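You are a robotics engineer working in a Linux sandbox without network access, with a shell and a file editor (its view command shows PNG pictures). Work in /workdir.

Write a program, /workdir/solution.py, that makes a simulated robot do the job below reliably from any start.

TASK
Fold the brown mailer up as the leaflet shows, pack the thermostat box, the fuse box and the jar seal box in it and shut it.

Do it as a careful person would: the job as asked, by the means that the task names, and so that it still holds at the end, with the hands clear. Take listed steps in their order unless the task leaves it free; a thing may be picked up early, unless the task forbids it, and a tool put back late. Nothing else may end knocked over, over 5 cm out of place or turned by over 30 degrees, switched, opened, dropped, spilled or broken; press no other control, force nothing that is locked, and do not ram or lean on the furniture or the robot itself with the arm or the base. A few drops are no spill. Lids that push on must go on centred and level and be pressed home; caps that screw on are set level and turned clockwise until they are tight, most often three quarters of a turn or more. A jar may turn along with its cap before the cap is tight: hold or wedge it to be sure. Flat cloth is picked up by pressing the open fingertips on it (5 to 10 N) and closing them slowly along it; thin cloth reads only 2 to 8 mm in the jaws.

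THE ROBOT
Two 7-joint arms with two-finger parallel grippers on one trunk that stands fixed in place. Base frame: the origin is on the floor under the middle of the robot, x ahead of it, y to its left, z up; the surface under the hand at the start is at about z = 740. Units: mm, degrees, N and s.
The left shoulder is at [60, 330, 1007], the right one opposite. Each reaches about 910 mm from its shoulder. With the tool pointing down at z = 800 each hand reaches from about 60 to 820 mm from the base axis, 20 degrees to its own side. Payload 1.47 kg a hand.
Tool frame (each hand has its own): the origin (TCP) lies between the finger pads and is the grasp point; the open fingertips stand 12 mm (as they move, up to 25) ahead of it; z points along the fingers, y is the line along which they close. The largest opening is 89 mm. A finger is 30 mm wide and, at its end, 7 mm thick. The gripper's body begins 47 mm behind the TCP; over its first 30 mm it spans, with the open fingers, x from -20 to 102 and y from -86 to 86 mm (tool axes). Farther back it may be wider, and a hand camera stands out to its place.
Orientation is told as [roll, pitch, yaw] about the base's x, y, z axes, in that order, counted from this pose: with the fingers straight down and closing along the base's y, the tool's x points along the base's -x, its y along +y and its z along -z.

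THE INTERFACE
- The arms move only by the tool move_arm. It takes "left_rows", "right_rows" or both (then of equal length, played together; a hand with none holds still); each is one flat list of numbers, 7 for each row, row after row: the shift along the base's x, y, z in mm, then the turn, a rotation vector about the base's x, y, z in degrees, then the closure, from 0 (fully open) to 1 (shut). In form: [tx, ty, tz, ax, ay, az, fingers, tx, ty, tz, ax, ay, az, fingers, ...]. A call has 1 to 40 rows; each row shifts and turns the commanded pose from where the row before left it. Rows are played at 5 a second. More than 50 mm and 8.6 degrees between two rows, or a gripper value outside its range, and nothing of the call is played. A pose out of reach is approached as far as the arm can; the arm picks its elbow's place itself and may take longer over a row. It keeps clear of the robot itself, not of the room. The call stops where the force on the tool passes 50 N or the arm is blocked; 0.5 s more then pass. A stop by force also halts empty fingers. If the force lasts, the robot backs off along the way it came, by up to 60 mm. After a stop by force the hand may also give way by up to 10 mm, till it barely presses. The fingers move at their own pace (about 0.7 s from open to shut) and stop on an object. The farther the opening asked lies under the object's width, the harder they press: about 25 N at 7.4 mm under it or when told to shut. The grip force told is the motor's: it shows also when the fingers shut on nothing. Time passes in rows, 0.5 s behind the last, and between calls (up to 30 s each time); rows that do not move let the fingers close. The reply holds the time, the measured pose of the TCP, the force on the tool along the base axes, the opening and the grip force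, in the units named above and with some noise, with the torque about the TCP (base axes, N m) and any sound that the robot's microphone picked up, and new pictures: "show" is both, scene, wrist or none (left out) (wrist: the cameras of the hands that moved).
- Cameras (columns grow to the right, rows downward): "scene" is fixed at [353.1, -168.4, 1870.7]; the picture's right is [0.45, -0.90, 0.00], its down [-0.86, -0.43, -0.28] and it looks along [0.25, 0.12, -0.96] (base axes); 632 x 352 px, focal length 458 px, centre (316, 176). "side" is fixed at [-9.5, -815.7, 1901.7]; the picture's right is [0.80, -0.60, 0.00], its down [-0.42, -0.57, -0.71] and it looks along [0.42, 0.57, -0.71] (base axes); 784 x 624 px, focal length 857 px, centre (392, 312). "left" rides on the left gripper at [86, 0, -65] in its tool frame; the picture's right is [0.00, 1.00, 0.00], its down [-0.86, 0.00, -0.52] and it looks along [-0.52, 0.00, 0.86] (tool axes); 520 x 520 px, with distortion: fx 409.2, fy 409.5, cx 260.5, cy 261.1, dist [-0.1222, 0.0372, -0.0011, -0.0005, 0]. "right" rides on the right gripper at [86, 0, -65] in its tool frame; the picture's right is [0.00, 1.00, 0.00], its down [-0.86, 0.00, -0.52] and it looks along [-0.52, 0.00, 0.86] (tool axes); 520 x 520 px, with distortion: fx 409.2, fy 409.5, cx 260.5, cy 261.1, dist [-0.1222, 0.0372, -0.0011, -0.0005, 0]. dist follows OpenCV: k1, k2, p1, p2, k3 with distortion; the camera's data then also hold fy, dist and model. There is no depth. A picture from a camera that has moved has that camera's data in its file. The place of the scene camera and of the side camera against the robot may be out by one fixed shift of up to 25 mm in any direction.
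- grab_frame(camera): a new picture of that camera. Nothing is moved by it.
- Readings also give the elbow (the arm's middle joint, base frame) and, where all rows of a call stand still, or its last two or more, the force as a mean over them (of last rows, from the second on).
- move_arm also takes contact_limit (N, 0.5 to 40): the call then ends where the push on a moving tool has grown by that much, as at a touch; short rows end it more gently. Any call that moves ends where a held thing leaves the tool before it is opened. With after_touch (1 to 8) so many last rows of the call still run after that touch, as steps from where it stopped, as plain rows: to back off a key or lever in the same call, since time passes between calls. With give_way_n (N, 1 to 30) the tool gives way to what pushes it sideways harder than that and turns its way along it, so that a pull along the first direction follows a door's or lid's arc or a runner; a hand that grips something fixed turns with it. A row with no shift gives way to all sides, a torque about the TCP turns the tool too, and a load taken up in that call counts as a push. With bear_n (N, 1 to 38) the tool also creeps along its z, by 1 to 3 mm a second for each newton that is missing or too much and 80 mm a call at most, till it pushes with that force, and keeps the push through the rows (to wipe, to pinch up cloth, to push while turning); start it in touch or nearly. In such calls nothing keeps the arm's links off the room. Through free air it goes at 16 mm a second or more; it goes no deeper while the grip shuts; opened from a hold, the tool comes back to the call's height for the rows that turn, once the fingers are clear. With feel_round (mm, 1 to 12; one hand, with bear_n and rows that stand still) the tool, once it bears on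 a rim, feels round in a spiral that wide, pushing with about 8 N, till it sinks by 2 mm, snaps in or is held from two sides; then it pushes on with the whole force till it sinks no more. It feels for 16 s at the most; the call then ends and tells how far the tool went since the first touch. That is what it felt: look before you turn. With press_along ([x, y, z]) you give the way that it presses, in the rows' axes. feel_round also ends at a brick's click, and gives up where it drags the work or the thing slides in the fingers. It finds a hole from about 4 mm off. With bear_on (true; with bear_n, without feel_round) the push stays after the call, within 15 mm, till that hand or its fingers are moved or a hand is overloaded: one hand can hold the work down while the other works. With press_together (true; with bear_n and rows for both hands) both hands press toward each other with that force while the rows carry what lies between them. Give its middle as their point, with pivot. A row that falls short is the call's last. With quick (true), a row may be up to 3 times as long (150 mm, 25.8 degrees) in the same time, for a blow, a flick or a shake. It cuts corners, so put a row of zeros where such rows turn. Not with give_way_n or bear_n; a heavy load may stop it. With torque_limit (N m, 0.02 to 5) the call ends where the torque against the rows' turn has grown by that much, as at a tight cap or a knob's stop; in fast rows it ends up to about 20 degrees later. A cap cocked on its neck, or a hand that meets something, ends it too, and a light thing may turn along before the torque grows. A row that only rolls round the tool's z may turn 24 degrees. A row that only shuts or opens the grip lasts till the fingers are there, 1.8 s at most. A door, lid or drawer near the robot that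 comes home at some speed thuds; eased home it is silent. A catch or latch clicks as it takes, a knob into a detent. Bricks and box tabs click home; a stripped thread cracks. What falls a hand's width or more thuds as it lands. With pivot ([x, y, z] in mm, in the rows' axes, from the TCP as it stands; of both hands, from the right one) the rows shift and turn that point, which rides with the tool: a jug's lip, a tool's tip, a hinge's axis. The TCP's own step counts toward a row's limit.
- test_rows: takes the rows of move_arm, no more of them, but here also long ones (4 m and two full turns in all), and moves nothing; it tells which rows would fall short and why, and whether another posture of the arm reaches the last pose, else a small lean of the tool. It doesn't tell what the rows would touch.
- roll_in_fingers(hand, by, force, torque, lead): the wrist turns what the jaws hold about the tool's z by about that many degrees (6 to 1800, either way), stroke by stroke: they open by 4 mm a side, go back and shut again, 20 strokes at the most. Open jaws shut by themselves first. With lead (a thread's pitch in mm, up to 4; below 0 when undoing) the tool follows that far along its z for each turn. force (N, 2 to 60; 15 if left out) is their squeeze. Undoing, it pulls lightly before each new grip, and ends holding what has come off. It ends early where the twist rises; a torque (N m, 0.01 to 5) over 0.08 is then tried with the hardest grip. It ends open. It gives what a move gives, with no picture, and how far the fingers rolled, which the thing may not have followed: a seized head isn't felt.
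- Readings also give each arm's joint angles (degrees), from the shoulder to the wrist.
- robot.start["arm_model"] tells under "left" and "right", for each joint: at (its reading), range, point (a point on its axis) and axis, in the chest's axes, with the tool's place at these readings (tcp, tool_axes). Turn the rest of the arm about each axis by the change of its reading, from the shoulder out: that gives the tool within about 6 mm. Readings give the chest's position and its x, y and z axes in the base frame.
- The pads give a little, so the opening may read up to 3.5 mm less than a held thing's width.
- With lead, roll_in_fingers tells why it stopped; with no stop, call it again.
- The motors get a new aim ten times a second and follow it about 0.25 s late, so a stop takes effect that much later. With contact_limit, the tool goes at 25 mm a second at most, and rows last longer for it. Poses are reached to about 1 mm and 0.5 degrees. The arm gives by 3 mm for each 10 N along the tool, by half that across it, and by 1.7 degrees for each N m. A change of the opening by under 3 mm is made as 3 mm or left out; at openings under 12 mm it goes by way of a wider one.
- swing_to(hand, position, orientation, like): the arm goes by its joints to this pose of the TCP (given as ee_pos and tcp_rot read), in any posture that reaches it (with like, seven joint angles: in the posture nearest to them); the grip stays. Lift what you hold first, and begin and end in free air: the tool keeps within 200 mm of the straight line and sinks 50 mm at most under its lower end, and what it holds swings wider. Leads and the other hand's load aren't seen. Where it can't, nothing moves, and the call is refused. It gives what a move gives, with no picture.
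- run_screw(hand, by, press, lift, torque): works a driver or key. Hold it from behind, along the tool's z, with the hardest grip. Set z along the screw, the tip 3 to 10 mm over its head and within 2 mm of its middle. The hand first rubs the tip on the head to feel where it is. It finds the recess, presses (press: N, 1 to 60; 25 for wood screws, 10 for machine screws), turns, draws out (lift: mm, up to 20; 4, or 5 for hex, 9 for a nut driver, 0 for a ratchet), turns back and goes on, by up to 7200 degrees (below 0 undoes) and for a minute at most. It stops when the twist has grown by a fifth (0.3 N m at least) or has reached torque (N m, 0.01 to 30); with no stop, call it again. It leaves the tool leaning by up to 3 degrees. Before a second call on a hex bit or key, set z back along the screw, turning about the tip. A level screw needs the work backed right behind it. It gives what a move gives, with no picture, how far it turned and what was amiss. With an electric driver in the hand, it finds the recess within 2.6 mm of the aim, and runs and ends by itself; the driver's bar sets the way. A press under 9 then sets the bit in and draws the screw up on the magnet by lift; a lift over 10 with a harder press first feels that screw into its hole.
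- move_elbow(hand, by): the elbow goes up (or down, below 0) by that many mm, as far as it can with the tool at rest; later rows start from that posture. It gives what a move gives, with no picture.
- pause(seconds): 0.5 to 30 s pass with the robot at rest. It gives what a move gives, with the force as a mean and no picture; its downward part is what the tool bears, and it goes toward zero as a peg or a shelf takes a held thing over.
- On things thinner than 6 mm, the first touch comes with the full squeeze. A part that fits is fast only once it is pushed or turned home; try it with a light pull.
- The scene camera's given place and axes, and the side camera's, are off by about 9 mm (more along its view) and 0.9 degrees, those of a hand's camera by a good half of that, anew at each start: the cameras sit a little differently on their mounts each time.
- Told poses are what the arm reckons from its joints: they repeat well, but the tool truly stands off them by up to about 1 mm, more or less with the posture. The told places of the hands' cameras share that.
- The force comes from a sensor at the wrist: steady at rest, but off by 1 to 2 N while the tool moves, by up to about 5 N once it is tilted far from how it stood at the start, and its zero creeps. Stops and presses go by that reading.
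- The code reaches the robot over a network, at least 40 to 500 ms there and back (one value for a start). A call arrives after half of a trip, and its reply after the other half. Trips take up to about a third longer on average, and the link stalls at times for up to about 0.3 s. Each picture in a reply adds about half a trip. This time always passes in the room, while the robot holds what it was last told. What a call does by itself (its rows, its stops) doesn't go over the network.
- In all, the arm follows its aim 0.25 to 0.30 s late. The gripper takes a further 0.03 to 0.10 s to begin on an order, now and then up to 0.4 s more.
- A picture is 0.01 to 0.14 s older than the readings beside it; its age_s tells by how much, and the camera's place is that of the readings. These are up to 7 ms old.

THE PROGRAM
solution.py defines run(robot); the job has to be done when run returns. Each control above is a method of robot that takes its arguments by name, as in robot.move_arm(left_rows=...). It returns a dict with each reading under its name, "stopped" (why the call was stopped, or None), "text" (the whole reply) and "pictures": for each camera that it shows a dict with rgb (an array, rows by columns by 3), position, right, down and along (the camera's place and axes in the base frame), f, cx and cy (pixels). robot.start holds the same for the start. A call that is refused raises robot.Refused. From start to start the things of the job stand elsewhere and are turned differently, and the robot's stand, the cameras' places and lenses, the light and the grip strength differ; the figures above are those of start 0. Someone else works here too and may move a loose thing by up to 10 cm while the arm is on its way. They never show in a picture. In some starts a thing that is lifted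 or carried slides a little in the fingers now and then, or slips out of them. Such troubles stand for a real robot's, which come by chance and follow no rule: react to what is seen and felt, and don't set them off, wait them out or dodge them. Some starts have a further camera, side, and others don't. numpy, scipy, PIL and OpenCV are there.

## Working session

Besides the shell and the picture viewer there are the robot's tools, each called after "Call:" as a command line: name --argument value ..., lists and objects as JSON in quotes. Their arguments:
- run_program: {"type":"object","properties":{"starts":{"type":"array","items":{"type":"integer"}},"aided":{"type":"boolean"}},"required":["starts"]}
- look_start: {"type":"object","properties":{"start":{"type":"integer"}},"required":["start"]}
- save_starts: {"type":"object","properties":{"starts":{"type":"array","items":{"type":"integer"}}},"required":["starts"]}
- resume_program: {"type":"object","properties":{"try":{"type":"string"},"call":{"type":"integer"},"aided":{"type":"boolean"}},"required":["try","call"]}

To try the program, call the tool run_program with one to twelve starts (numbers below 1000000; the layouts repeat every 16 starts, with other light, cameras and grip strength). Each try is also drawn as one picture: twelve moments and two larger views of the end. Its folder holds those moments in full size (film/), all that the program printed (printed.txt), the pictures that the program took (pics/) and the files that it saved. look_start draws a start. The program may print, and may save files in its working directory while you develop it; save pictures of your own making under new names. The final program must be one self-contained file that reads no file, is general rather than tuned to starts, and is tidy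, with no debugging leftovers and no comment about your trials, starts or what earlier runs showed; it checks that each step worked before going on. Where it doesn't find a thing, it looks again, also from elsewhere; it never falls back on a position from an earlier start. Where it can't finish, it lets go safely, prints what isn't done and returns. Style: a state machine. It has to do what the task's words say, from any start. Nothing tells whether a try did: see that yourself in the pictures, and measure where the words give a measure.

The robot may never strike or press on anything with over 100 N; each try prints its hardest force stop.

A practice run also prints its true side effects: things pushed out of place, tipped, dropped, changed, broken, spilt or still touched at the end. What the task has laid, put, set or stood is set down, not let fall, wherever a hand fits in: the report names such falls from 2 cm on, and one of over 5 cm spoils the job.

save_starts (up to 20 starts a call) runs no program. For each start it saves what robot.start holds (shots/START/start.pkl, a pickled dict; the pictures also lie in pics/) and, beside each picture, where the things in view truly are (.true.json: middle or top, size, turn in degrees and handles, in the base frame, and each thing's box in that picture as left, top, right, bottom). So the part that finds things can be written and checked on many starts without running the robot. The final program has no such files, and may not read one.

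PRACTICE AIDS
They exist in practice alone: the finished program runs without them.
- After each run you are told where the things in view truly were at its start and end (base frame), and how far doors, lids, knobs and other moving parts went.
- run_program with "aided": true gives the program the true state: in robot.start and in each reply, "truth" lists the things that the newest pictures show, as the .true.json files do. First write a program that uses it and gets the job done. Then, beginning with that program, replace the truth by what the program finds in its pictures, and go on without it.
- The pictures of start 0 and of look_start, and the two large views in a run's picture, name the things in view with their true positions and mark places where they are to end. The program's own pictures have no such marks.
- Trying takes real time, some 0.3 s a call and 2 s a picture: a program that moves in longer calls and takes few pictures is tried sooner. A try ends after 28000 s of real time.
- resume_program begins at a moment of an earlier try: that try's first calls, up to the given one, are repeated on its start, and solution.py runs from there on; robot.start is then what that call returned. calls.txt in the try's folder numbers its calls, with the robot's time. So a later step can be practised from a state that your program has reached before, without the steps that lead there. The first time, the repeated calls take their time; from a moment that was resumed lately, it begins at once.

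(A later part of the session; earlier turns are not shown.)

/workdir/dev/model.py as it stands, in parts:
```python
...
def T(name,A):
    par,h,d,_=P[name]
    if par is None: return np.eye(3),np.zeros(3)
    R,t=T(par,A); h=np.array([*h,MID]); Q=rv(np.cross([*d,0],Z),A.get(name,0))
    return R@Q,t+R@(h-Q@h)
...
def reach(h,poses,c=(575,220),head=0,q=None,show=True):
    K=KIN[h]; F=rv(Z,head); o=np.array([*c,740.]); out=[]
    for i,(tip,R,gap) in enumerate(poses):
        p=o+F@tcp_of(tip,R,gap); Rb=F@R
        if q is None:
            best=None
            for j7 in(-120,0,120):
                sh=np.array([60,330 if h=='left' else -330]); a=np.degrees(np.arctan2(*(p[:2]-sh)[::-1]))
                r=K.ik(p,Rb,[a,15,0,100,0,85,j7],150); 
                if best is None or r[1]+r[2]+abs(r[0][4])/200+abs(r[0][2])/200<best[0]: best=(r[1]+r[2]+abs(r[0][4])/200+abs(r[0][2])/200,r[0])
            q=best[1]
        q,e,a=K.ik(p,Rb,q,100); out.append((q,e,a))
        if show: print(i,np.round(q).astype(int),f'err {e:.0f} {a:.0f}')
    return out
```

```bash
mkdir -p /workdir/src; cd /workdir; cat > src/a_geometry.py <<'EOF'
"""Fold a FEFCO 0427 mailer, pack three small boxes into it and shut it.

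Places are given in the mailer's frame unless told otherwise: u runs from the front wall to the
back wall, v to the left and w up from the table, with the origin under the middle of the bottom.
Units are mm, degrees and N.
"""
from collections import namedtuple

import cv2
import numpy as np
from scipy import ndimage, optimize
from scipy.spatial.transform import Rotation


class StepFailed(Exception):
    """A step of the job did not work."""


# ---------------------------------------------------------------------------------- geometry

U, V, W = np.eye(3)
FINGERS_DOWN = np.diag([-1.0, 1.0, -1.0])
LEFT, RIGHT = 1, -1


def vec(*parts):
    return np.array(parts, float)


def unit(a):
    return np.asarray(a, float) / np.linalg.norm(a)


def cos_sin(angle):
    return np.cos(np.radians(angle)), np.sin(np.radians(angle))


def wrap(angle, period=360.0):
    return (angle + period / 2) % period - period / 2


def azimuth(a):
    return np.degrees(np.arctan2(a[1], a[0]))


def turn(axis, angle):
    return Rotation.from_rotvec(unit(axis) * np.radians(angle)).as_matrix()


def upright(yaw, toward=0.0, lean=0.0):
    """Tool axes for fingers that point down, the gripper's body leaning toward an azimuth."""
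    c, s = cos_sin(toward)
    return turn((-s, c, 0), lean) @ turn(W, yaw) @ FINGERS_DOWN


class Frame:
    """An upright frame that stands on the table."""

    def __init__(self, x, y, z, heading):
        self.origin = vec(x, y, z)
        self.heading = wrap(heading)
        self.axes = turn(W, heading)

    def to_base(self, points):
        return np.asarray(points, float) @ self.axes.T + self.origin

    def from_base(self, points):
        return (np.asarray(points, float) - self.origin) @ self.axes


# ---------------------------------------------------------------------------------- the blank

CARD = 2.8
Panel = namedtuple('Panel', 'parent hinge outward outline')


def rectangle(u0, u1, v0, v1):
    return [(u0, v0), (u1, v0), (u1, v1), (u0, v1)]


def blank_panels():
    """The panels of the flat blank. Each folds upward about a line across its outward way."""
    ear = [(52, 90), (52, 133), (55, 136), (88, 136), (103, 111), (103.5, 90)]
    wing = [(108.5, 83), (110, 92), (116, 103), (124, 112), (134, 121), (145, 128), (154, 132.5),
            (174, 132.5), (178, 131), (192.5, 92), (194.5, 83)]
    inner = [(-46, 158), (-43.5, 215), (-9, 215), (-9, 217), (9, 217), (9, 215), (43.5, 215),
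             (46, 158)]
    tuck = [(202.5, -78.3), (237, -78.3), (250, -73), (255, -60), (255, 60), (250, 73),
            (237, 78.3), (202.5, 78.3)]
    panels = {
        'bottom': Panel(None, None, None, rectangle(-49, 49, -93, 93)),
        'front': Panel('bottom', (-49, 0), -U, rectangle(-107.7, -49, -90, 90)),
        'back': Panel('bottom', (49, 0), U, rectangle(49, 107.5, -90, 90)),
        'lid': Panel('back', (107.5, 0), U, rectangle(107.5, 202.5, -83, 83)),
        'tuck': Panel('lid', (202.5, 0), U, tuck),
    }
    for s in (LEFT, RIGHT):
        def side_panel(parent, hinge, outline, way=1):
            return Panel(parent, (0, s * hinge), s * V, [(way * u, s * v) for u, v in outline])
        panels['front ear', s] = side_panel('front', 90, ear, -1)
        panels['back ear', s] = side_panel('back', 90, ear)
        panels['outer', s] = side_panel('bottom', 93, rectangle(-51, 51, 93, 151.3))
        panels['top', s] = side_panel(('outer', s), 151.3, rectangle(-46, 46, 151.3, 158))
        panels['inner', s] = side_panel(('top', s), 158, inner)
        panels['wing', s] = side_panel('lid', 81, wing)
    return panels


PANELS = blank_panels()


def panel_pose(name, folds):
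    """The turn and the shift that take a panel from the flat blank to its folded place."""
    panel = PANELS[name]
    if panel.parent is None:
        return np.eye(3), np.zeros(3)
    axes, shift = panel_pose(panel.parent, folds)
    hinge = vec(*panel.hinge, CARD / 2)
    fold = turn(np.cross(panel.outward, W), folds.get(name, 0.0))
    return axes @ fold, shift + axes @ (hinge - fold @ hinge)


def panel_point(name, folds, u, v, above=0.0):
    """Where a point of the flat blank lies once it is folded; above is from the card's middle."""
    axes, shift = panel_pose(name, folds)
    return axes @ vec(u, v, CARD / 2 + above) + shift
EOF
cat > src/b_hands.py <<'EOF'


# ---------------------------------------------------------------------------------- the hands

FULL_GAP = 88.7
Pose = namedtuple('Pose', 'tip axes gap')
Pose.__doc__ = """The middle between the fingertips, the tool's axes and the opening."""


def tip_ahead(gap):
    """How far the fingertips stand ahead of the TCP at an opening."""
    return np.sqrt(55.0 ** 2 - (gap / 2 - 8.6) ** 2) - 30.0


def pad_on(point, axes, gap, push, depth=0.0):
    """The pose with the pad that faces along push on the point, that deep behind its tip."""
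    facing = axes[:, 1] * np.sign(axes[:, 1] @ push)
    return Pose(point + facing * gap / 2 + axes[:, 2] * depth, axes, gap)


def shifted(pose, by):
    return pose._replace(tip=pose.tip + by)


def drawn_back(pose, by):
    return shifted(pose, -by * pose.axes[:, 2])


class Rig:
    """The robot, its latest reply and the frame in which poses are told."""

    def __init__(self, robot):
        self.robot = robot
        self.reply = robot.start
        self.frame = Frame(0, 0, 740, 0)
        self.left = Hand(self, 'left', vec(60, 330, 1007))
        self.right = Hand(self, 'right', vec(60, -330, 1007))
        self.sounds = []

    def play(self, rows, **options):
        """Play rows for one hand or both. Returns why they ended early, or None."""
        count = len(next(iter(rows.values())))
        for first in range(0, count, 40):
            flat = {hand.name + '_rows': [float(x) for row in its[first:first + 40] for x in row]
                    for hand, its in rows.items()}
            self.reply = self.robot.move_arm(**flat, **options)
            text = self.reply['text']
            self.sounds += [line for line in text.split('\n') if line.startswith('heard')]
            ended = self.reply['stopped'] or ('out of reach' if 'out of reach' in text else None)
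            if ended or 'bear_n' in options or 'give_way_n' in options:
                for hand in rows:
                    hand.take_measured_pose()
            if ended:
                return ended
        return None


class Hand:
    """One arm. It keeps the commanded pose, from which the rows of the next move start."""

    def __init__(self, rig, name, shoulder):
        self.rig, self.name, self.shoulder = rig, name, shoulder
        self.take_measured_pose()
        self.gap = self.opening if self.opening > 4 else 0.0
        self.zero = np.zeros(3)

    def reading(self, what):
        return np.array(self.rig.reply[f'{self.name}_{what}'], float)

    def measured_axes(self):
        return Rotation.from_euler('xyz', self.reading('tcp_rot'), True).as_matrix() @ FINGERS_DOWN

    def take_measured_pose(self):
        self.tcp, self.axes = self.reading('ee_pos'), self.measured_axes()

    def in_frame(self, tcp, axes):
        frame = self.rig.frame
        tip = frame.from_base(tcp + tip_ahead(self.gap) * axes[:, 2])
        return Pose(tip, frame.axes.T @ axes, self.gap)

    @property
    def pose(self):
        return self.in_frame(self.tcp, self.axes)

    @property
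    def measured(self):
        return self.in_frame(self.reading('ee_pos'), self.measured_axes())

    @property
    def opening(self):
        return float(min(self.reading('finger_gap'), FULL_GAP))

    @property
    def force(self):
        """The force on the tool, counted from the last call of tare."""
        return (self.reading('wrist_force') - self.zero) @ self.rig.frame.axes

    def tare(self):
        self.wait(0.4)
        self.zero = self.reading('wrist_force')

    def rows(self, poses, step, hold=0, counts=None):
        """Rows that lead through the poses, and how many of them each pose took."""
        frame, rows, taken = self.rig.frame, [], []
        for i, pose in enumerate(poses):
            axes = frame.axes @ pose.axes
            tcp = frame.to_base(pose.tip) - tip_ahead(pose.gap) * axes[:, 2]
            shift = tcp - self.tcp
            spin = Rotation.from_matrix(axes @ self.axes.T).as_rotvec(degrees=True)
            n = int(np.ceil(max(np.linalg.norm(shift) / step, np.linalg.norm(spin) / 8.0,
                                abs(pose.gap - self.gap) / 22.0, counts[i] if counts else 1) - 1e-6))
            for gap in np.linspace(self.gap, pose.gap, n + 1)[1:]:
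                rows.append([*shift / n, *spin / n, np.clip(1 - gap / FULL_GAP, 0, 1)])
            taken.append(n)
            self.tcp, self.axes, self.gap = tcp, axes, pose.gap
        rows += [[0] * 6 + [np.clip(1 - self.gap / FULL_GAP, 0, 1)]] * hold
        return rows, taken

    def try_move(self, *poses, step=45.0, hold=0, **options):
        """Go through the poses. Returns why the move ended early, or None."""
        return self.rig.play({self: self.rows(poses, step, hold)[0]}, **options)

    def move(self, *poses, **options):
        ended = self.try_move(*poses, **options)
        if ended:
            raise StepFailed(f'the {self.name} hand stopped: {ended}')

    def shift(self, by, **options):
        self.move(shifted(self.pose, by), **options)

    def wait(self, seconds, **options):
        self.move(hold=int(np.ceil(seconds * 5)), **options)

    def set_gap(self, gap):
        self.move(self.pose._replace(gap=gap), hold=2)

    def touch(self, way, force=3.0, step=1.5):
        """Feel along a way. Returns whether something was met."""
        ended = self.try_move(shifted(self.pose, way), step=step, contact_limit=force)
        if ended == 'out of reach':
            raise StepFailed(f'the {self.name} hand cannot reach')
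        return ended is not None

    def bear(self, way, force, *poses, **options):
        """Press along a way with a force, while going through the poses if there are any."""
        along = [float(x) for x in self.rig.frame.axes @ unit(way)]
        self.move(*poses, bear_n=force, press_along=along, **options)

    def lean_and_roll(self, pose):
        """A pose's lean as a rotation vector, and its roll from where the wrist has its stop."""
        frame = self.rig.frame
        back = -pose.axes[:, 2]
        across = np.cross(W, back)
        lean = across / max(np.linalg.norm(across), 1e-9) * np.arccos(np.clip(back[2], -1, 1))
        level = Rotation.from_rotvec(-lean).as_matrix() @ pose.axes
        wrist = pose.tip + 250 * back - frame.from_base(self.shoulder)
        return lean, azimuth(wrist) + (azimuth(-level[:, 0]) - azimuth(wrist)) % 360

    def way_to(self, goal, height):
        """Poses that lead to the goal over the given height, the wrist rolling the way it can."""
        start = self.pose
        a = vec(*start.tip[:2], max(height, start.tip[2]))
        b = vec(*goal.tip[:2], max(height, goal.tip[2]))
        (lean_a, roll_a), (lean_b, roll_b) = self.lean_and_roll(start), self.lean_and_roll(goal)
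        roll_b += 360 * np.round((self.bearing(start) - self.bearing(goal)
                                  + wrap(self.bearing(goal) - self.bearing(start))) / 360)
        count = int(np.ceil(max(np.linalg.norm(b - a) / 38, 1,
                                (abs(roll_b - roll_a) + np.degrees(np.linalg.norm(lean_b - lean_a))) / 7.8)))
        poses = [start._replace(tip=a)]
        for k in np.linspace(0, 1, count + 1)[1:]:
            lean = Rotation.from_rotvec(lean_a + k * (lean_b - lean_a)).as_matrix()
            poses.append(Pose(a + k * (b - a), lean @ upright(roll_a + k * (roll_b - roll_a)),
                              start.gap + k * (goal.gap - start.gap)))
        return poses + [goal]

    def bearing(self, pose):
        """The azimuth of the wrist as seen from the shoulder."""
        return azimuth(pose.tip - 250 * pose.axes[:, 2] - self.rig.frame.from_base(self.shoulder))

    def travel(self, goal, height=0.0):
        self.move(*self.way_to(goal, height), hold=1)
EOF
```

```text
(no output)
```

```bash
cd /workdir; sed -i 's/r=K.ik(p,Rb,\[a,15/r=K.ik(p,Rb,[a if h=="right" else -a,15/' dev/model.py
cat > src/d_job.py <<'EOF'


# ---------------------------------------------------------------------------------- the job

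def along(stops, at):
    """Interpolate a table whose first column rises."""
    stops = np.array(stops, float)
    return [np.interp(at, stops[:, 0], column) for column in stops.T[1:]]


class Job:
    def __init__(self, robot):
        self.rig = Rig(robot)
        self.left, self.right = self.rig.left, self.rig.right
        self.eyes = Eyes(self.rig)

    def note(self, tag, hand=None):
        pass

    # ------------------------------------------------------------------ shared moves

    def pin(self, hand, u, v, axes, gap, force, height=120.0):
        """Press the bottom on the table with the fingertips and keep it so."""
        hand.travel(Pose(vec(u, v, 25), axes, gap), height)
        if not hand.touch(-30 * W, 4.0, step=2.5):
            raise StepFailed('the bottom is not under the fingers')
        hand.bear(-W, force, hold=5, bear_on=True)
        self.note('pin', hand)

    def drag(self, hand, axes, gap, x, y, heading, at=(0.0, 0.0)):
        """Slide the mailer over the table with the fingertips pressed on its bottom."""
        frame = self.rig.frame
        hand.travel(Pose(vec(*at, 20), axes, gap), 120.0)
        if not hand.touch(-25 * W, 3.0, step=2.5):
            raise StepFailed('the bottom is not under the fingers')
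        hand.bear(-W, 8.0, hold=3)
        start = hand.pose
        spin, goal = wrap(heading - frame.heading), frame.from_base(vec(x, y, frame.origin[2]))
        count = int(np.ceil(max(np.linalg.norm(goal) / 8, abs(spin) / 2.5, 1)))
        poses = [Pose(k * goal + turn(W, k * spin) @ start.tip, turn(W, k * spin) @ start.axes, gap)
                 for k in np.linspace(0, 1, count + 1)[1:]]
        hand.bear(-W, 8.0, *poses, hold=2)
        self.note('dragged', hand)
        self.rig.frame = Frame(x, y, frame.origin[2], heading)
        hand.shift(60 * W)

    def lift_edge(self, hand, edge, outward, yaw, height=100.0):
        """Rub a flat panel's edge up off the table with the pad of one finger."""
        axes = upright(yaw, azimuth(outward), 5.0)
        hand.travel(pad_on(edge + 6 * outward + 9 * W, axes, 80.0, -outward), height)
        on_table = hand.touch(-16 * W, 2.0, step=1.5)
        self.note('table', hand)
        if on_table:
            hand.shift(0.4 * W, hold=1)
        hand.tare()
        hand.touch(-14 * outward, 2.0, step=1.0)
        self.note('edge', hand)
        hand.bear(-outward, 3.0, hold=2)
        self.note('bear', hand)
        hand.bear(-outward, 3.0, shifted(hand.pose, (9 if on_table else 15) * W), step=1.0)
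        self.note('lifted', hand)

    # ------------------------------------------------------------------ the steps

    def place_blank(self):
        x, y, heading = self.eyes.working_place()
        self.drag(self.left, upright(180), FULL_GAP, x, y, heading)
        self.eyes.locate()

    def fold_back_wall(self):
        left, right = self.left, self.right
        self.pin(right, 5, -5, upright(0, 180, 35), FULL_GAP, 20.0)
        self.lift_edge(left, vec(164, 132.5, 0), V, 180)

        def grip(wall, lid, wing, gap):
            folds = {'back': wall, 'lid': lid, ('wing', LEFT): wing}
            axes = panel_pose(('wing', LEFT), folds)[0] @ upright(180, 90, 90)
            return Pose(panel_point(('wing', LEFT), folds, 163, 114), axes, gap)

        pinch = grip(0, 0, 38, 0.0)
        tip_under = pinch.tip - abs(pinch.axes[:, 1] @ W) * 0 + CARD / 2 * unit(vec(0, np.sin(np.radians(38)), -np.cos(np.radians(38))))
        start = left.pose
        first = start.tip - start.axes[:, 1] * np.sign(start.axes[:, 1] @ -V) * start.gap / 2
        way = []
        for k in np.linspace(0, 1, 8)[1:]:
            point = first + (tip_under - first) * vec(k, k ** 2, k)
            way.append(pad_on(point, upright(180, 90, 5 + 47 * k), 80 - 40 * k, -V))
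        left.move(*way)
        self.note('under', left)
        left.move(pad_on(tip_under, pinch.axes, 14.0, -V), pinch, step=4, hold=3)
        self.note('pinched', left)
        self.eyes.show()
        arc = [(0, 0, 38), (30, -4, 30), (60, -8, 18), (90, -12, 5), (115, -15, -5), (160, -20, -18)]

        def swing(first, last):
            left.move(*[grip(wall, *along(arc, wall), 0.0)
                        for wall in np.linspace(first, last, int(abs(last - first) / 4) + 2)[1:]], hold=2)
            self.note(f'wall {last}', left)
            self.eyes.show()

        swing(0, 60)
        swing(60, 112)
        right.shift(vec(-40, 0, 30))
        right.shift(vec(-60, -200, 60))
        self.eyes.show()
        swing(112, 140)
        swing(140, 158)
        swing(158, 98)
        left.move(left.pose._replace(gap=40.0), hold=2)
        left.move(drawn_back(left.pose, 50))
        self.eyes.locate()
EOF
cat > dev/harness.py <<'EOF'


# ================================================================= DEV ONLY
import sys, pickle
np.set_printoptions(precision=1, suppress=True, linewidth=200)
SHORT={'front wall':'F','back wall':'B','right front ear':'eRF','left front ear':'eLF','right back ear':'eRB','left back ear':'eLB','right outer wall':'RO','right wall top':'RT','right inner wall':'RI','left outer wall':'LO','left wall top':'LT','left inner wall':'LI','lid':'LID','right lid wing':'wR','left lid wing':'wL'}
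KEY={'F':'front','B':'back','LID':'lid','eRF':('front ear',-1),'eLF':('front ear',1),'eRB':('back ear',-1),'eLB':('back ear',1),'RO':('outer',-1),'RT':('top',-1),'RI':('inner',-1),'LO':('outer',1),'LT':('top',1),'LI':('inner',1),'wR':('wing',-1),'wL':('wing',1)}
class TruthEyes:
    def __init__(s, rig):
        s.rig=rig; s.folds={}; s.T={}; s.n=0
        s.cams=('side',) if True else ('scene',)
        s.take(rig.robot.start.get('truth') or [])
    def take(s,truth):
        for t in truth:
            s.T[t['name']]=t
            if 'now' in t and t['name'].startswith('brown mailer'):
                k=SHORT.get(t['name'][13:],t['name'][13:]); s.folds[KEY.get(k,'tuck' if 'tuck' in k else k)]=t['now']
    def show(s,cams=None):
        seen={}
        for c in cams or s.cams:
            try: r=s.rig.robot.grab_frame(camera=c)
            except s.rig.robot.Refused: s.cams=('scene',); r=s.rig.robot.grab_frame(camera='scene')
            s.take(r['truth']); seen.update({t['name']:t for t in r['truth']})
        m=s.T.get('brown mailer')
        print('   TRUTH',f"[{m['centre']} h{m['yaw']+90} t{m['tilt']}]" if m else '',' '.join(f"{SHORT.get(n[13:],n[13:])}={t['now']:.0f}" for n,t in sorted(seen.items()) if 'now' in t and abs(t['now'])>0.5))
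    def locate(s,*a,**k):
        s.show(); s.set()
    def set(s):
        m=s.T['brown mailer']; s.rig.frame=Frame(m['centre'][0],m['centre'][1],740,m['yaw']+90)
    def working_place(s): return WORK
def _note(self,tag,hand=None):
    r=self.rig.reply; snd=self.rig.sounds; self.rig.sounds=[]
    if hand is None: print(tag,r['time_s'],snd or ''); return
    print(f"{tag} t={r['time_s']:.0f} {hand.name[0]} tip",hand.measured.tip,'F',hand.force,'gap',r[hand.name+'_finger_gap'],snd or '')
Job.note=_note
def dev_job(robot):
    global Eyes
    Eyes=TruthEyes
    j=Job(robot)
    if 'brown mailer' not in j.eyes.T or robot.start['time_s']>0: j.eyes.show()
    j.eyes.set(); return j
EOF
cat > build.sh <<'EOF'
#!/bin/bash
# usage: build.sh  < run() text
cd /workdir; cat src/a_geometry.py src/b_hands.py $(ls src/c_*.py 2>/dev/null) src/d_job.py dev/harness.py - > solution.py; python3 -c "import ast;ast.parse(open('/workdir/solution.py').read())"
EOF
chmod +x build.sh; ./build.sh <<'EOF'
WORK=(560,210,20)
def run(robot):
    j=dev_job(robot); j.place_blank(); j.fold_back_wall()
EOF
```

```text
(no output)
```

Call:
run_program --starts '[0]' --aided true

```text
start 0: the program crashed; ended at 28 s after 8 calls; force stops 0; side effects: none; picture: runs/011_start0/film.png
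truly, at the start (base frame, mm): brown mailer middle [551.0, 137.0, 741.0], turned -112.0 degrees; thermostat box middle [724.0, -325.0, 758.0], turned -130.0 degrees; brown mailer inside top [555.0, 135.0, 743.0], turned -112.0 degrees; fuse box middle [663.0, -273.0, 758.0], turned -130.0 degrees; jar seal box middle [602.0, -222.0, 758.0], turned -130.0 degrees; brown mailer front wall middle [480.0, 166.0, 741.0], turned to 0.0 degrees (shut 90.0, open 0.0); brown mailer right front ear middle [438.0, 63.0, 741.0], turned to -0.0 degrees (shut 90.0, open 0.0); brown mailer left front ear middle [523.0, 268.0, 741.0], turned to -0.0 degrees (shut 90.0, open 0.0); brown mailer right outer wall middle [505.0, 23.0, 741.0], turned to -0.0 degrees (shut 90.0, open 0.0); brown mailer right wall top middle [493.0, -7.0, 741.0], turned to -0.0 degrees (shut 90.0, open 0.0); brown mailer left outer wall middle [598.0, 250.0, 741.0], turned to -0.0 degrees (shut 90.0, open 0.0); brown mailer back wall middle [624.0, 107.0, 741.0], turned to -0.0 degrees (shut 90.0, open 0.0); brown mailer right inner wall middle [481.0, -36.0, 741.0], turned to -0.0 degrees (shut 90.0, open 0.0); brown mailer left wall top middle [610.0, 280.0, 741.0], turned to -0.0 degrees (shut 90.0, open 0.0); brown mailer right back ear middle [580.0, 5.0, 741.0], turned to 0.0 degrees (shut 90.0, open 0.0); brown mailer left back ear middle [664.0, 210.0, 741.0], turned to 0.0 degrees (shut 90.0, open 0.0)
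truly, at the end (base frame, mm): brown mailer middle [571.0, 183.0, 742.0], turned -101.0 degrees; thermostat box middle [724.0, -325.0, 758.0], turned -130.0 degrees; brown mailer inside top [575.0, 182.0, 743.0], turned -101.0 degrees; fuse box middle [663.0, -273.0, 758.0], turned -130.0 degrees; jar seal box middle [602.0, -222.0, 758.0], turned -130.0 degrees; brown mailer front wall middle [495.0, 198.0, 742.0], turned to 0.0 degrees (shut 90.0, open 0.0); brown mailer left outer wall middle [594.0, 303.0, 742.0], turned to 0.0 degrees (shut 90.0, open 0.0); brown mailer back wall middle [648.0, 169.0, 742.0], turned to 0.0 degrees (shut 90.0, open 0.0); brown mailer left front ear middle [517.0, 307.0, 742.0], turned to 0.0 degrees (shut 90.0, open 0.0); brown mailer left back ear middle [667.0, 278.0, 742.0], turned to 0.0 degrees (shut 90.0, open 0.0); brown mailer left wall top middle [600.0, 335.0, 742.0], turned to -0.0 degrees (shut 90.0, open 0.0); brown mailer right outer wall middle [548.0, 63.0, 742.0], turned to 0.0 degrees (shut 90.0, open 0.0); brown mailer right wall top middle [542.0, 31.0, 742.0], turned to -0.0 degrees (shut 90.0, open 0.0); brown mailer right front ear middle [475.0, 88.0, 742.0], turned to 0.0 degrees (shut 90.0, open 0.0); brown mailer right back ear middle [626.0, 60.0, 742.0], turned to 0.0 degrees (shut 90.0, open 0.0); brown mailer left inner wall middle [606.0, 366.0, 742.0], turned to -0.0 degrees (shut 90.0, open 0.0)
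truly, parts that move: brown mailer front wall turns from 90 (shut) to 0 (open) degrees: 0 at the start, 0 to 0 on the way, 0 at the end; brown mailer right front ear turns from 90 (shut) to 0 (open) degrees: -0 at the start, -0 to -0 on the way, 0 at the end; brown mailer left front ear turns from 90 (shut) to 0 (open) degrees: -0 at the start, -0 to -0 on the way, 0 at the end; brown mailer right outer wall turns from 90 (shut) to 0 (open) degrees: -0 at the start, -0 to -0 on the way, 0 at the end; brown mailer right wall top turns from 90 (shut) to 0 (open) degrees: -0 at the start, -0 to -0 on the way, -0 at the end; brown mailer left outer wall turns from 90 (shut) to 0 (open) degrees: -0 at the start, -0 to -0 on the way, 0 at the end; brown mailer back wall turns from 90 (shut) to 0 (open) degrees: -0 at the start, -0 to -0 on the way, 0 at the end; brown mailer right inner wall turns from 90 (shut) to 0 (open) degrees: -0 at the start, -0 to -0 on the way, -0 at the end
dragged t=15 l tip [-16.6  69.1   2.5] F [ 0.4 -2.8  7.1] gap 89.7 
   TRUTH [[571.0, 183.0, 742.0] h-11.0 t0] 
Traceback (most recent call last):
  File "solution.py", line 462, in run
    j=dev_job(robot); j.place_blank(); j.fold_back_wall()
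                                       ~~~~~~~~~~~~~~~~^^
  File "solution.py", line 379, in fold_back_wall
    self.pin(right, 5, -5, upright(0, 180, 35), FULL_GAP, 20.0)
    ~~~~~~~~^^^^^^^^^^^^^^^^^^^^^^^^^^^^^^^^^^^^^^^^^^^^^^^^^^^
  File "solution.py", line 331, in pin
    hand.travel(Pose(vec(u, v, 25), axes, gap), height)
    ~~~~~~~~~~~^^^^^^^^^^^^^^^^^^^^^^^^^^^^^^^^^^^^^^^^
  File "solution.py", line 307, in travel
    self.move(*self.way_to(goal, height), hold=1)
    ~~~~~~~~~^^^^^^^^^^^^^^^^^^^^^^^^^^^^^^^^^^^^
  File "solution.py", line 252, in move
    raise StepFailed(f'the {self.name} hand stopped: {ended}')
<run_path>.StepFailed: the right hand stopped: out of reach
```

View /workdir/runs/011_start0/film.png

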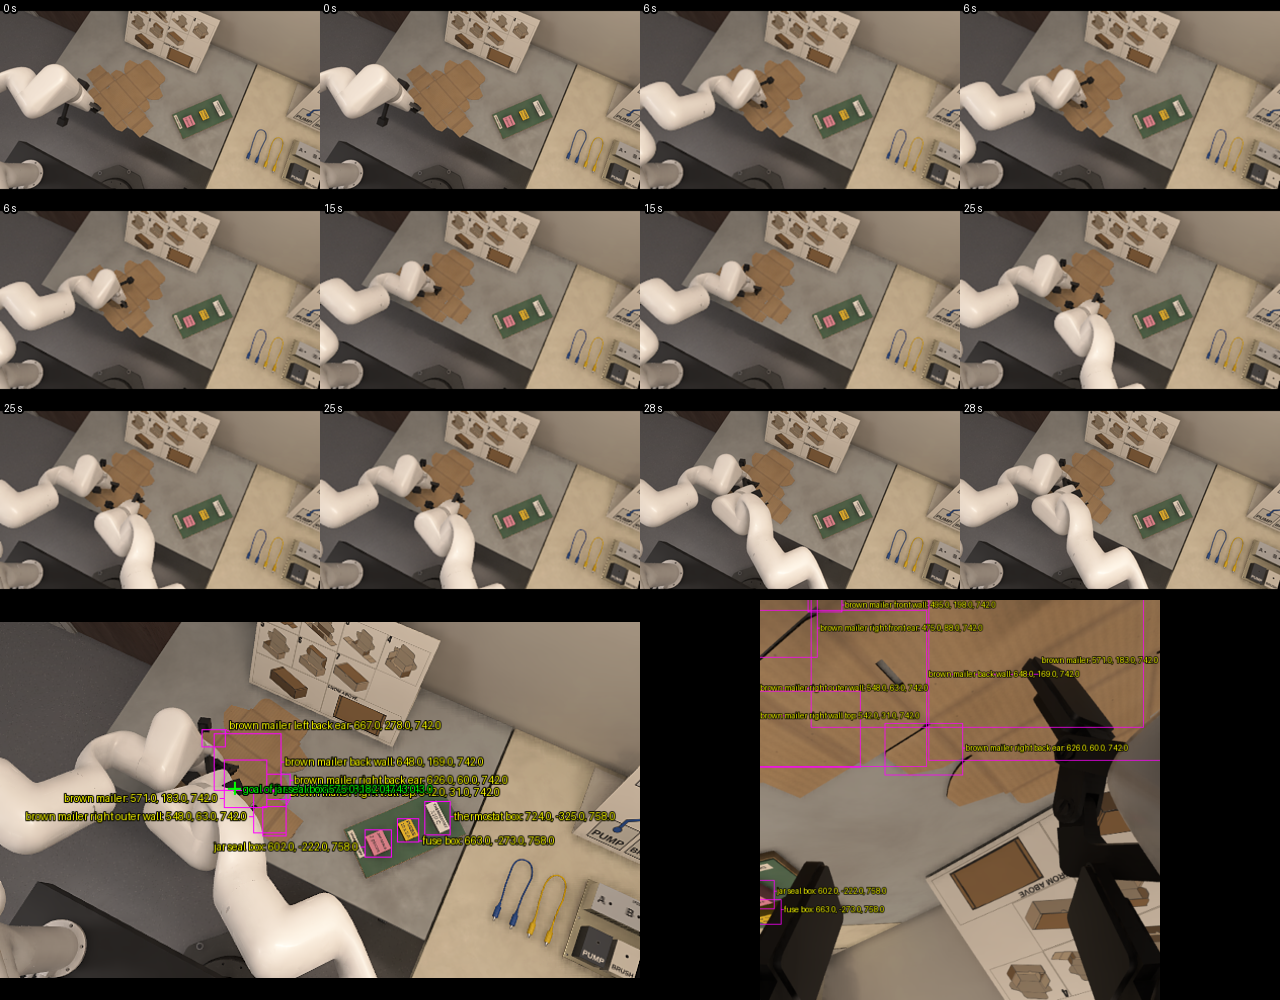

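```bash
cd /workdir; cut -c1-260 runs/011_start0/calls.txt; ls runs/011_start0 runs/011_start0/film
```

```text
1 6.0 s move_arm
2 8.5 s move_arm
3 9.9 s move_arm
4 14.6 s move_arm
5 15.9 s move_arm
6 16.2 s grab_frame
7 25.2 s move_arm
8 27.4 s move_arm
runs/011_start0:
calls.txt
film
film.png
pics
printed.txt
solution.py

runs/011_start0/film:
00_0s.png
01_0s.png
02_6s.png
03_6s.png
04_6s.png
05_15s.png
06_15s.png
07_25s.png
08_25s.png
09_25s.png
10_28s.png
11_28s.png
```

```bash
cd /workdir; sed -i 's/def drag(self, hand, axes, gap, x, y, heading, at=(0.0, 0.0)):/def drag(self, hand, axes, gap, x, y, heading, at=(0.0, 0.0), force=8.0):/; s/hand.bear(-W, 8.0, hold=3)/hand.bear(-W, force, hold=5); print(hand.reading("moment") @ frame.axes*100)/; s/hand.bear(-W, 8.0, \*poses, hold=2)/hand.bear(-W, force, *poses, hold=2)/' src/d_job.py
./build.sh <<'EOF'
def run(robot):
    j=dev_job(robot); L=j.left
    for at,f,goal in(((0,0),22,(560,210,20)),((0,155),10,(560,170,-15)),((0,155),20,(560,210,20)),((0,0),22,(560,210,-10)),((0,155),20,(560,210,20))):
        print('drag',at,f,goal); j.drag(L,upright(180),FULL_GAP,*goal,at=at,force=f); j.eyes.locate()
EOF
```

```text
(no output)
```

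Call:
run_program --starts '[0]' --aided true

```text
start 0: the program crashed; ended at 38 s after 17 calls; force stops 0; side effects: none; picture: runs/012_start0/film.png
truly, at the start (base frame, mm): brown mailer middle [551.0, 137.0, 741.0], turned -112.0 degrees; thermostat box middle [724.0, -325.0, 758.0], turned -130.0 degrees; brown mailer inside top [555.0, 135.0, 743.0], turned -112.0 degrees; fuse box middle [663.0, -273.0, 758.0], turned -130.0 degrees; jar seal box middle [602.0, -222.0, 758.0], turned -130.0 degrees; brown mailer front wall middle [480.0, 166.0, 741.0], turned to 0.0 degrees (shut 90.0, open 0.0); brown mailer right front ear middle [438.0, 63.0, 741.0], turned to -0.0 degrees (shut 90.0, open 0.0); brown mailer left front ear middle [523.0, 268.0, 741.0], turned to -0.0 degrees (shut 90.0, open 0.0); brown mailer right outer wall middle [505.0, 23.0, 741.0], turned to -0.0 degrees (shut 90.0, open 0.0); brown mailer right wall top middle [493.0, -7.0, 741.0], turned to -0.0 degrees (shut 90.0, open 0.0); brown mailer left outer wall middle [598.0, 250.0, 741.0], turned to -0.0 degrees (shut 90.0, open 0.0); brown mailer back wall middle [624.0, 107.0, 741.0], turned to -0.0 degrees (shut 90.0, open 0.0); brown mailer right inner wall middle [481.0, -36.0, 741.0], turned to -0.0 degrees (shut 90.0, open 0.0); brown mailer left wall top middle [610.0, 280.0, 741.0], turned to -0.0 degrees (shut 90.0, open 0.0); brown mailer right back ear middle [580.0, 5.0, 741.0], turned to 0.0 degrees (shut 90.0, open 0.0); brown mailer left back ear middle [664.0, 210.0, 741.0], turned to 0.0 degrees (shut 90.0, open 0.0)
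truly, at the end (base frame, mm): brown mailer middle [565.0, 206.0, 742.0], turned -73.0 degrees; thermostat box middle [724.0, -325.0, 758.0], turned -130.0 degrees; brown mailer inside top [569.0, 207.0, 743.0], turned -73.0 degrees; fuse box middle [663.0, -273.0, 758.0], turned -130.0 degrees; jar seal box middle [602.0, -222.0, 758.0], turned -130.0 degrees; brown mailer left wall top middle [519.0, 354.0, 742.0], turned to -0.0 degrees (shut 90.0, open 0.0); brown mailer left inner wall middle [510.0, 384.0, 742.0], turned to 0.0 degrees (shut 90.0, open 0.0); brown mailer left outer wall middle [529.0, 323.0, 742.0], turned to -0.0 degrees (shut 90.0, open 0.0); brown mailer left front ear middle [459.0, 289.0, 742.0], turned to 0.0 degrees (shut 90.0, open 0.0); brown mailer left back ear middle [605.0, 334.0, 742.0], turned to 0.0 degrees (shut 90.0, open 0.0); brown mailer front wall middle [491.0, 183.0, 742.0], turned to 0.0 degrees (shut 90.0, open 0.0); brown mailer left lid wing middle [682.0, 350.0, 742.0], turned to 0.0 degrees (shut 90.0, open 0.0); brown mailer back wall middle [639.0, 229.0, 742.0], turned to 0.0 degrees (shut 90.0, open 0.0); brown mailer lid middle [712.0, 251.0, 742.0], turned to -0.0 degrees (shut 90.0, open 0.0); brown mailer right front ear middle [524.0, 77.0, 742.0], turned to 0.0 degrees (shut 90.0, open 0.0); brown mailer right outer wall middle [601.0, 89.0, 742.0], turned to 0.0 degrees (shut 90.0, open 0.0)
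truly, parts that move: brown mailer front wall turns from 90 (shut) to 0 (open) degrees: 0 at the start, 0 to 0 on the way, 0 at the end; brown mailer right front ear turns from 90 (shut) to 0 (open) degrees: -0 at the start, -0 to -0 on the way, 0 at the end; brown mailer left front ear turns from 90 (shut) to 0 (open) degrees: -0 at the start, -0 to -0 on the way, 0 at the end; brown mailer right outer wall turns from 90 (shut) to 0 (open) degrees: -0 at the start, -0 to 0.1 on the way, 0 at the end; brown mailer right wall top turns from 90 (shut) to 0 (open) degrees: -0 at the start, -0 to -0 on the way, 0 at the end; brown mailer left outer wall turns from 90 (shut) to 0 (open) degrees: -0 at the start, -0 to 0.2 on the way, -0 at the end; brown mailer back wall turns from 90 (shut) to 0 (open) degrees: -0 at the start, -0 to -0 on the way, 0 at the end; brown mailer right inner wall turns from 90 (shut) to 0 (open) degrees: -0 at the start, -0 to -0 on the way, -0 at the end
drag (0, 0) 22 (560, 210, 20)
[-1.  15.8  0. ]
dragged t=15 l tip [-11.7  67.4   0.7] F [ 1.4 -6.9 20.7] gap 90.8 
   TRUTH [[570.0, 188.0, 741.0] h-4.0 t0] 
drag (0, 155) 10 (560, 170, -15)
[-26.4   4.2  -8. ]
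dragged t=25 l tip [ 17.3 144.4   2. ] F [-0.5  1.6  7.6] gap 90.1 
   TRUTH [[570.0, 179.0, 741.0] h-13.0 t0] 
drag (0, 155) 20 (560, 210, 20)
[ 1.4 11.6 -3. ]
dragged t=36 l tip [-91.  158.1   0.4] F [ 7.2  1.7 19.3] gap 91.2 
Traceback (most recent call last):
  File "solution.py", line 463, in run
    print('drag',at,f,goal); j.drag(L,upright(180),FULL_GAP,*goal,at=at,force=f); j.eyes.locate()
                             ~~~~~~^^^^^^^^^^^^^^^^^^^^^^^^^^^^^^^^^^^^^^^^^^^^^
  File "solution.py", line 352, in drag
    hand.shift(60 * W)
    ~~~~~~~~~~^^^^^^^^
  File "solution.py", line 255, in shift
    self.move(shifted(self.pose, by), **options)
    ~~~~~~~~~^^^^^^^^^^^^^^^^^^^^^^^^^^^^^^^^^^^
  File "solution.py", line 252, in move
    raise StepFailed(f'the {self.name} hand stopped: {ended}')
<run_path>.StepFailed: the left hand stopped: stopped in row 2 (left hand): the held thing left the tool; the commanded pose is now the measured one
```

```bash
cd /workdir; python3 - <<'EOF'
import re
p='src/d_job.py'; s=open(p).read()
a=s.index('    def drag(');b=s.index('    def lift_edge')
s=s[:a]+'''    def drag(self, hand, axes, at, x, y, heading, force=18.0):
        """Slide the mailer over the table with the open fingertips pressed on it."""
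        frame = self.rig.frame
        hand.travel(Pose(vec(*at, 20), axes, 84.0), 100.0)
        if not hand.touch(-25 * W, 3.0, step=2.5):
            raise StepFailed('the card is not under the fingers')
        hand.bear(-W, force, hold=5)
        start = hand.pose
        spin, goal = wrap(heading - frame.heading), frame.from_base(vec(x, y, frame.origin[2]))
        count = int(np.ceil(max(np.linalg.norm(goal) / 8, abs(spin) / 2.5, 1)))
        poses = [Pose(k * goal + turn(W, k * spin) @ start.tip, turn(W, k * spin) @ start.axes, 84.0)
                 for k in np.linspace(0, 1, count + 1)[1:]]
        hand.bear(-W, force, *poses, hold=2)
        self.note('dragged', hand)
        self.rig.frame = Frame(x, y, frame.origin[2], heading)
        hand.lift_off(60 * W)

'''+s[b:]
s=s.replace("self.drag(self.left, upright(180), FULL_GAP, x, y, heading)","self.drag(self.left, upright(180), (0, 155), x, y, heading)")
s=s.replace("        right.shift(vec(-40, 0, 30))","        right.lift_off(vec(-40, 0, 30))")
s=s.replace("upright(0, 180, 35), FULL_GAP, 20.0)","upright(0, 180, 35), 84.0, 20.0)")
s=s.replace("""        left, right = self.left, self.right
        self.pin(right, 5""","""        left, right = self.left, self.right
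        left.travel(Pose(vec(150, 130, 80), upright(180), 80.0))
        self.pin(right, 5""")
open(p,'w').write(s)
p='src/b_hands.py'; s=open(p).read()
s=s.replace('''    def wait(self''','''    def lift_off(self, by):
        """Leave a pressed place. Fingers that spring back as they do so can stop the first try."""
        goal = shifted(self.pose, by)
        if self.try_move(goal):
            self.move(goal)

    def wait(self''')
open(p,'w').write(s)
EOF
./build.sh <<'EOF'
WORK=(560,210,20)
def run(robot):
    j=dev_job(robot); j.place_blank(); j.fold_back_wall()
EOF
```

```text
(no output)
```

Call:
run_program --starts '[0]' --aided true

```text
start 0: the program ran to its end; ended at 88 s after 39 calls; force stops 0; side effects: none; picture: runs/013_start0/film.png
truly, at the start (base frame, mm): brown mailer middle [551.0, 137.0, 741.0], turned -112.0 degrees; thermostat box middle [724.0, -325.0, 758.0], turned -130.0 degrees; brown mailer inside top [555.0, 135.0, 743.0], turned -112.0 degrees; fuse box middle [663.0, -273.0, 758.0], turned -130.0 degrees; jar seal box middle [602.0, -222.0, 758.0], turned -130.0 degrees; brown mailer front wall middle [480.0, 166.0, 741.0], turned to 0.0 degrees (shut 90.0, open 0.0); brown mailer right front ear middle [438.0, 63.0, 741.0], turned to -0.0 degrees (shut 90.0, open 0.0); brown mailer left front ear middle [523.0, 268.0, 741.0], turned to -0.0 degrees (shut 90.0, open 0.0); brown mailer right outer wall middle [505.0, 23.0, 741.0], turned to -0.0 degrees (shut 90.0, open 0.0); brown mailer right wall top middle [493.0, -7.0, 741.0], turned to -0.0 degrees (shut 90.0, open 0.0); brown mailer left outer wall middle [598.0, 250.0, 741.0], turned to -0.0 degrees (shut 90.0, open 0.0); brown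 mailer back wall middle [624.0, 107.0, 741.0], turned to -0.0 degrees (shut 90.0, open 0.0); brown mailer right inner wall middle [481.0, -36.0, 741.0], turned to -0.0 degrees (shut 90.0, open 0.0); brown mailer left wall top middle [610.0, 280.0, 741.0], turned to -0.0 degrees (shut 90.0, open 0.0); brown mailer right back ear middle [580.0, 5.0, 741.0], turned to 0.0 degrees (shut 90.0, open 0.0); brown mailer left back ear middle [664.0, 210.0, 741.0], turned to 0.0 degrees (shut 90.0, open 0.0)
truly, at the end (base frame, mm): brown mailer middle [539.0, 199.0, 742.0], turned -80.0 degrees; thermostat box middle [724.0, -325.0, 758.0], turned -130.0 degrees; brown mailer inside top [543.0, 200.0, 743.0], turned -80.0 degrees; fuse box middle [663.0, -273.0, 758.0], turned -130.0 degrees; jar seal box middle [602.0, -222.0, 758.0], turned -130.0 degrees; brown mailer left inner wall middle [508.0, 383.0, 742.0], turned to -0.0 degrees (shut 90.0, open 0.0); brown mailer left wall top middle [513.0, 352.0, 742.0], turned to 0.0 degrees (shut 90.0, open 0.0); brown mailer left back ear middle [596.0, 322.0, 742.0], turned to 0.0 degrees (shut 90.0, open 0.0); brown mailer left outer wall middle [518.0, 320.0, 742.0], turned to 0.0 degrees (shut 90.0, open 0.0); brown mailer right inner wall middle [571.0, 16.0, 742.0], turned to -0.0 degrees (shut 90.0, open 0.0); brown mailer right front ear middle [483.0, 77.0, 742.0], turned to 0.0 degrees (shut 90.0, open 0.0); brown mailer right wall top middle [565.0, 47.0, 742.0], turned to 0.0 degrees (shut 90.0, open 0.0); brown mailer right outer wall middle [560.0, 78.0, 742.0], turned to 0.0 degrees (shut 90.0, open 0.0); brown mailer left lid wing middle [674.0, 327.0, 742.0], turned to 0.0 degrees (shut 90.0, open 0.0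); brown mailer left front ear middle [445.0, 296.0, 742.0], turned to 0.0 degrees (shut 90.0, open 0.0); brown mailer right back ear middle [633.0, 103.0, 742.0], turned to 0.1 degrees (shut 90.0, open 0.0)
truly, parts that move: brown mailer front wall turns from 90 (shut) to 0 (open) degrees: 0 at the start, 0 to 0.1 on the way, 0.1 at the end; brown mailer right front ear turns from 90 (shut) to 0 (open) degrees: -0 at the start, -0 to -0 on the way, 0 at the end; brown mailer left front ear turns from 90 (shut) to 0 (open) degrees: -0 at the start, -0 to -0 on the way, 0 at the end; brown mailer right outer wall turns from 90 (shut) to 0 (open) degrees: -0 at the start, -0 to 0.1 on the way, 0 at the end; brown mailer right wall top turns from 90 (shut) to 0 (open) degrees: -0 at the start, -0 to -0 on the way, 0 at the end; brown mailer left outer wall turns from 90 (shut) to 0 (open) degrees: -0 at the start, -0 to -0 on the way, 0 at the end; brown mailer back wall turns from 90 (shut) to 0 (open) degrees: -0 at the start, -0 to 0.7 on the way, 0 at the end; brown mailer right inner wall turns from 90 (shut) to 0 (open) degrees: -0 at the start, -0 to -0 on the way, -0 at the end
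dragged t=16 l tip [-120.2  189.2  -17.3] F [1.8 0.9 9.9] gap 90.1 
   TRUTH [[552.0, 202.0, 742.0] h11.0 t0] 
pin t=38 r tip [ 4.7 -1.  10.8] F [-5.  -3.5 18.7] gap 87.8 
table t=42 l tip [163.2  98.5   4.2] F [ 0.3 -0.2  0. ] gap 81.7 
edge t=48 l tip [163.9  90.5   4.6] F [0.1 2.8 0.1] gap 79.4 
bear t=49 l tip [164.1  90.3   4.7] F [0.8 3.6 0.3] gap 80.2 
lifted t=52 l tip [163.9  90.   13.3] F [ 1.2  3.5 -0.4] gap 79.4 
under t=55 l tip [162.6  94.   36.3] F [ 1.3 -1.   0.1] gap 39.9 
pinched t=58 l tip [162.7 105.   21. ] F [ 1.3 -1.3  0.6] gap 0.0 
   TRUTH [[554.0, 203.0, 741.0] h10.0 t0] 
wall 60 t=62 l tip [104.2 110.9 101.1] F [ 2.  -1.5  0.9] gap 0.0 
   TRUTH [[554.0, 203.0, 741.0] h10.0 t0] 
wall 112 t=67 l tip [ 22.1 112.4 109.9] F [ 2.3 -1.4  0.9] gap 0.0 
   TRUTH [[554.0, 203.0, 741.0] h10.0 t0] 
   TRUTH [[539.0, 199.0, 742.0] h10.0 t0] 
wall 140 t=75 l tip [-19.2 111.4  88.3] F [ 2.3 -1.2  0.9] gap 0.0 
   TRUTH [[539.0, 199.0, 742.0] h10.0 t0] 
wall 158 t=79 l tip [-40.  110.8  66.8] F [ 2.1 -1.1  0.7] gap 0.0 
   TRUTH [[539.0, 199.0, 742.0] h10.0 t0] 
wall 98 t=84 l tip [ 44.3 112.9 114.1] F [ 2.1 -1.5  0.8] gap 0.0 
   TRUTH [[539.0, 199.0, 742.0] h10.0 t0] 
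   TRUTH [[539.0, 199.0, 742.0] h10.0 t0]
```

```bash
cd /workdir; cat runs/013_start0/calls.txt | tr '\n' ';'; ls runs/013_start0/film; cat > dev/tile.py <<'EOF'
import sys,cv2,numpy as np,glob
# usage: tile.py out cols size files...  (optional crop=x0,y0,x1,y1)
out,cols,size=sys.argv[1],int(sys.argv[2]),int(sys.argv[3]); crop=None; ims=[]
for f in sys.argv[4:]:
    if f.startswith('crop='): crop=[int(x) for x in f[5:].split(',')] if f[5:] else None; continue
    im=cv2.imread(f)
    if crop: im=im[crop[1]:crop[3],crop[0]:crop[2]]
    im=cv2.resize(im,(size,int(size*im.shape[0]/im.shape[1])),interpolation=cv2.INTER_CUBIC if size>im.shape[1] else cv2.INTER_AREA)
    cv2.putText(im,f.split('/')[-1][:-4],(3,14),0,0.5,(0,255,255),1); ims.append(im)
h=max(i.shape[0] for i in ims); ims=[np.pad(i,((0,h-i.shape[0]),(0,0),(0,0))) for i in ims]
while len(ims)%cols: ims.append(np.zeros_like(ims[0]))
cv2.imwrite(out,np.vstack([np.hstack(ims[i:i+cols]) for i in range(0,len(ims),cols)]))
EOF
python3 dev/tile.py v/a.png 3 400 crop=180,150,480,450 $(ls runs/013_start0/pics/*side.png | head -3)
```

```text
1 5.8 s move_arm;2 8.5 s move_arm;3 10.3 s move_arm;4 15.5 s move_arm;5 16.7 s move_arm;6 17.7 s move_arm;7 18.0 s grab_frame;8 20.5 s move_arm;9 29.3 s move_arm;10 33.8 s move_arm;11 36.2 s move_arm;12 38.2 s move_arm;13 40.0 s move_arm;14 42.3 s move_arm;15 43.6 s move_arm;16 44.9 s move_arm;17 48.1 s move_arm;18 49.3 s move_arm;19 51.9 s move_arm;20 55.0 s move_arm;21 57.6 s move_arm;22 57.9 s grab_frame;23 62.5 s move_arm;24 62.8 s grab_frame;25 67.0 s move_arm;26 67.3 s grab_frame;27 68.8 s move_arm;28 70.0 s move_arm;29 71.9 s move_arm;30 72.2 s grab_frame;31 75.1 s move_arm;32 75.4 s grab_frame;33 78.7 s move_arm;34 79.0 s grab_frame;35 83.6 s move_arm;36 83.9 s grab_frame;37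 86.5 s move_arm;38 87.7 s move_arm;39 87.9 s grab_frame;00_0s.png
01_6s.png
02_15s.png
03_29s.png
04_36s.png
05_42s.png
06_48s.png
07_55s.png
08_63s.png
09_75s.png
10_84s.png
11_88s.png
```

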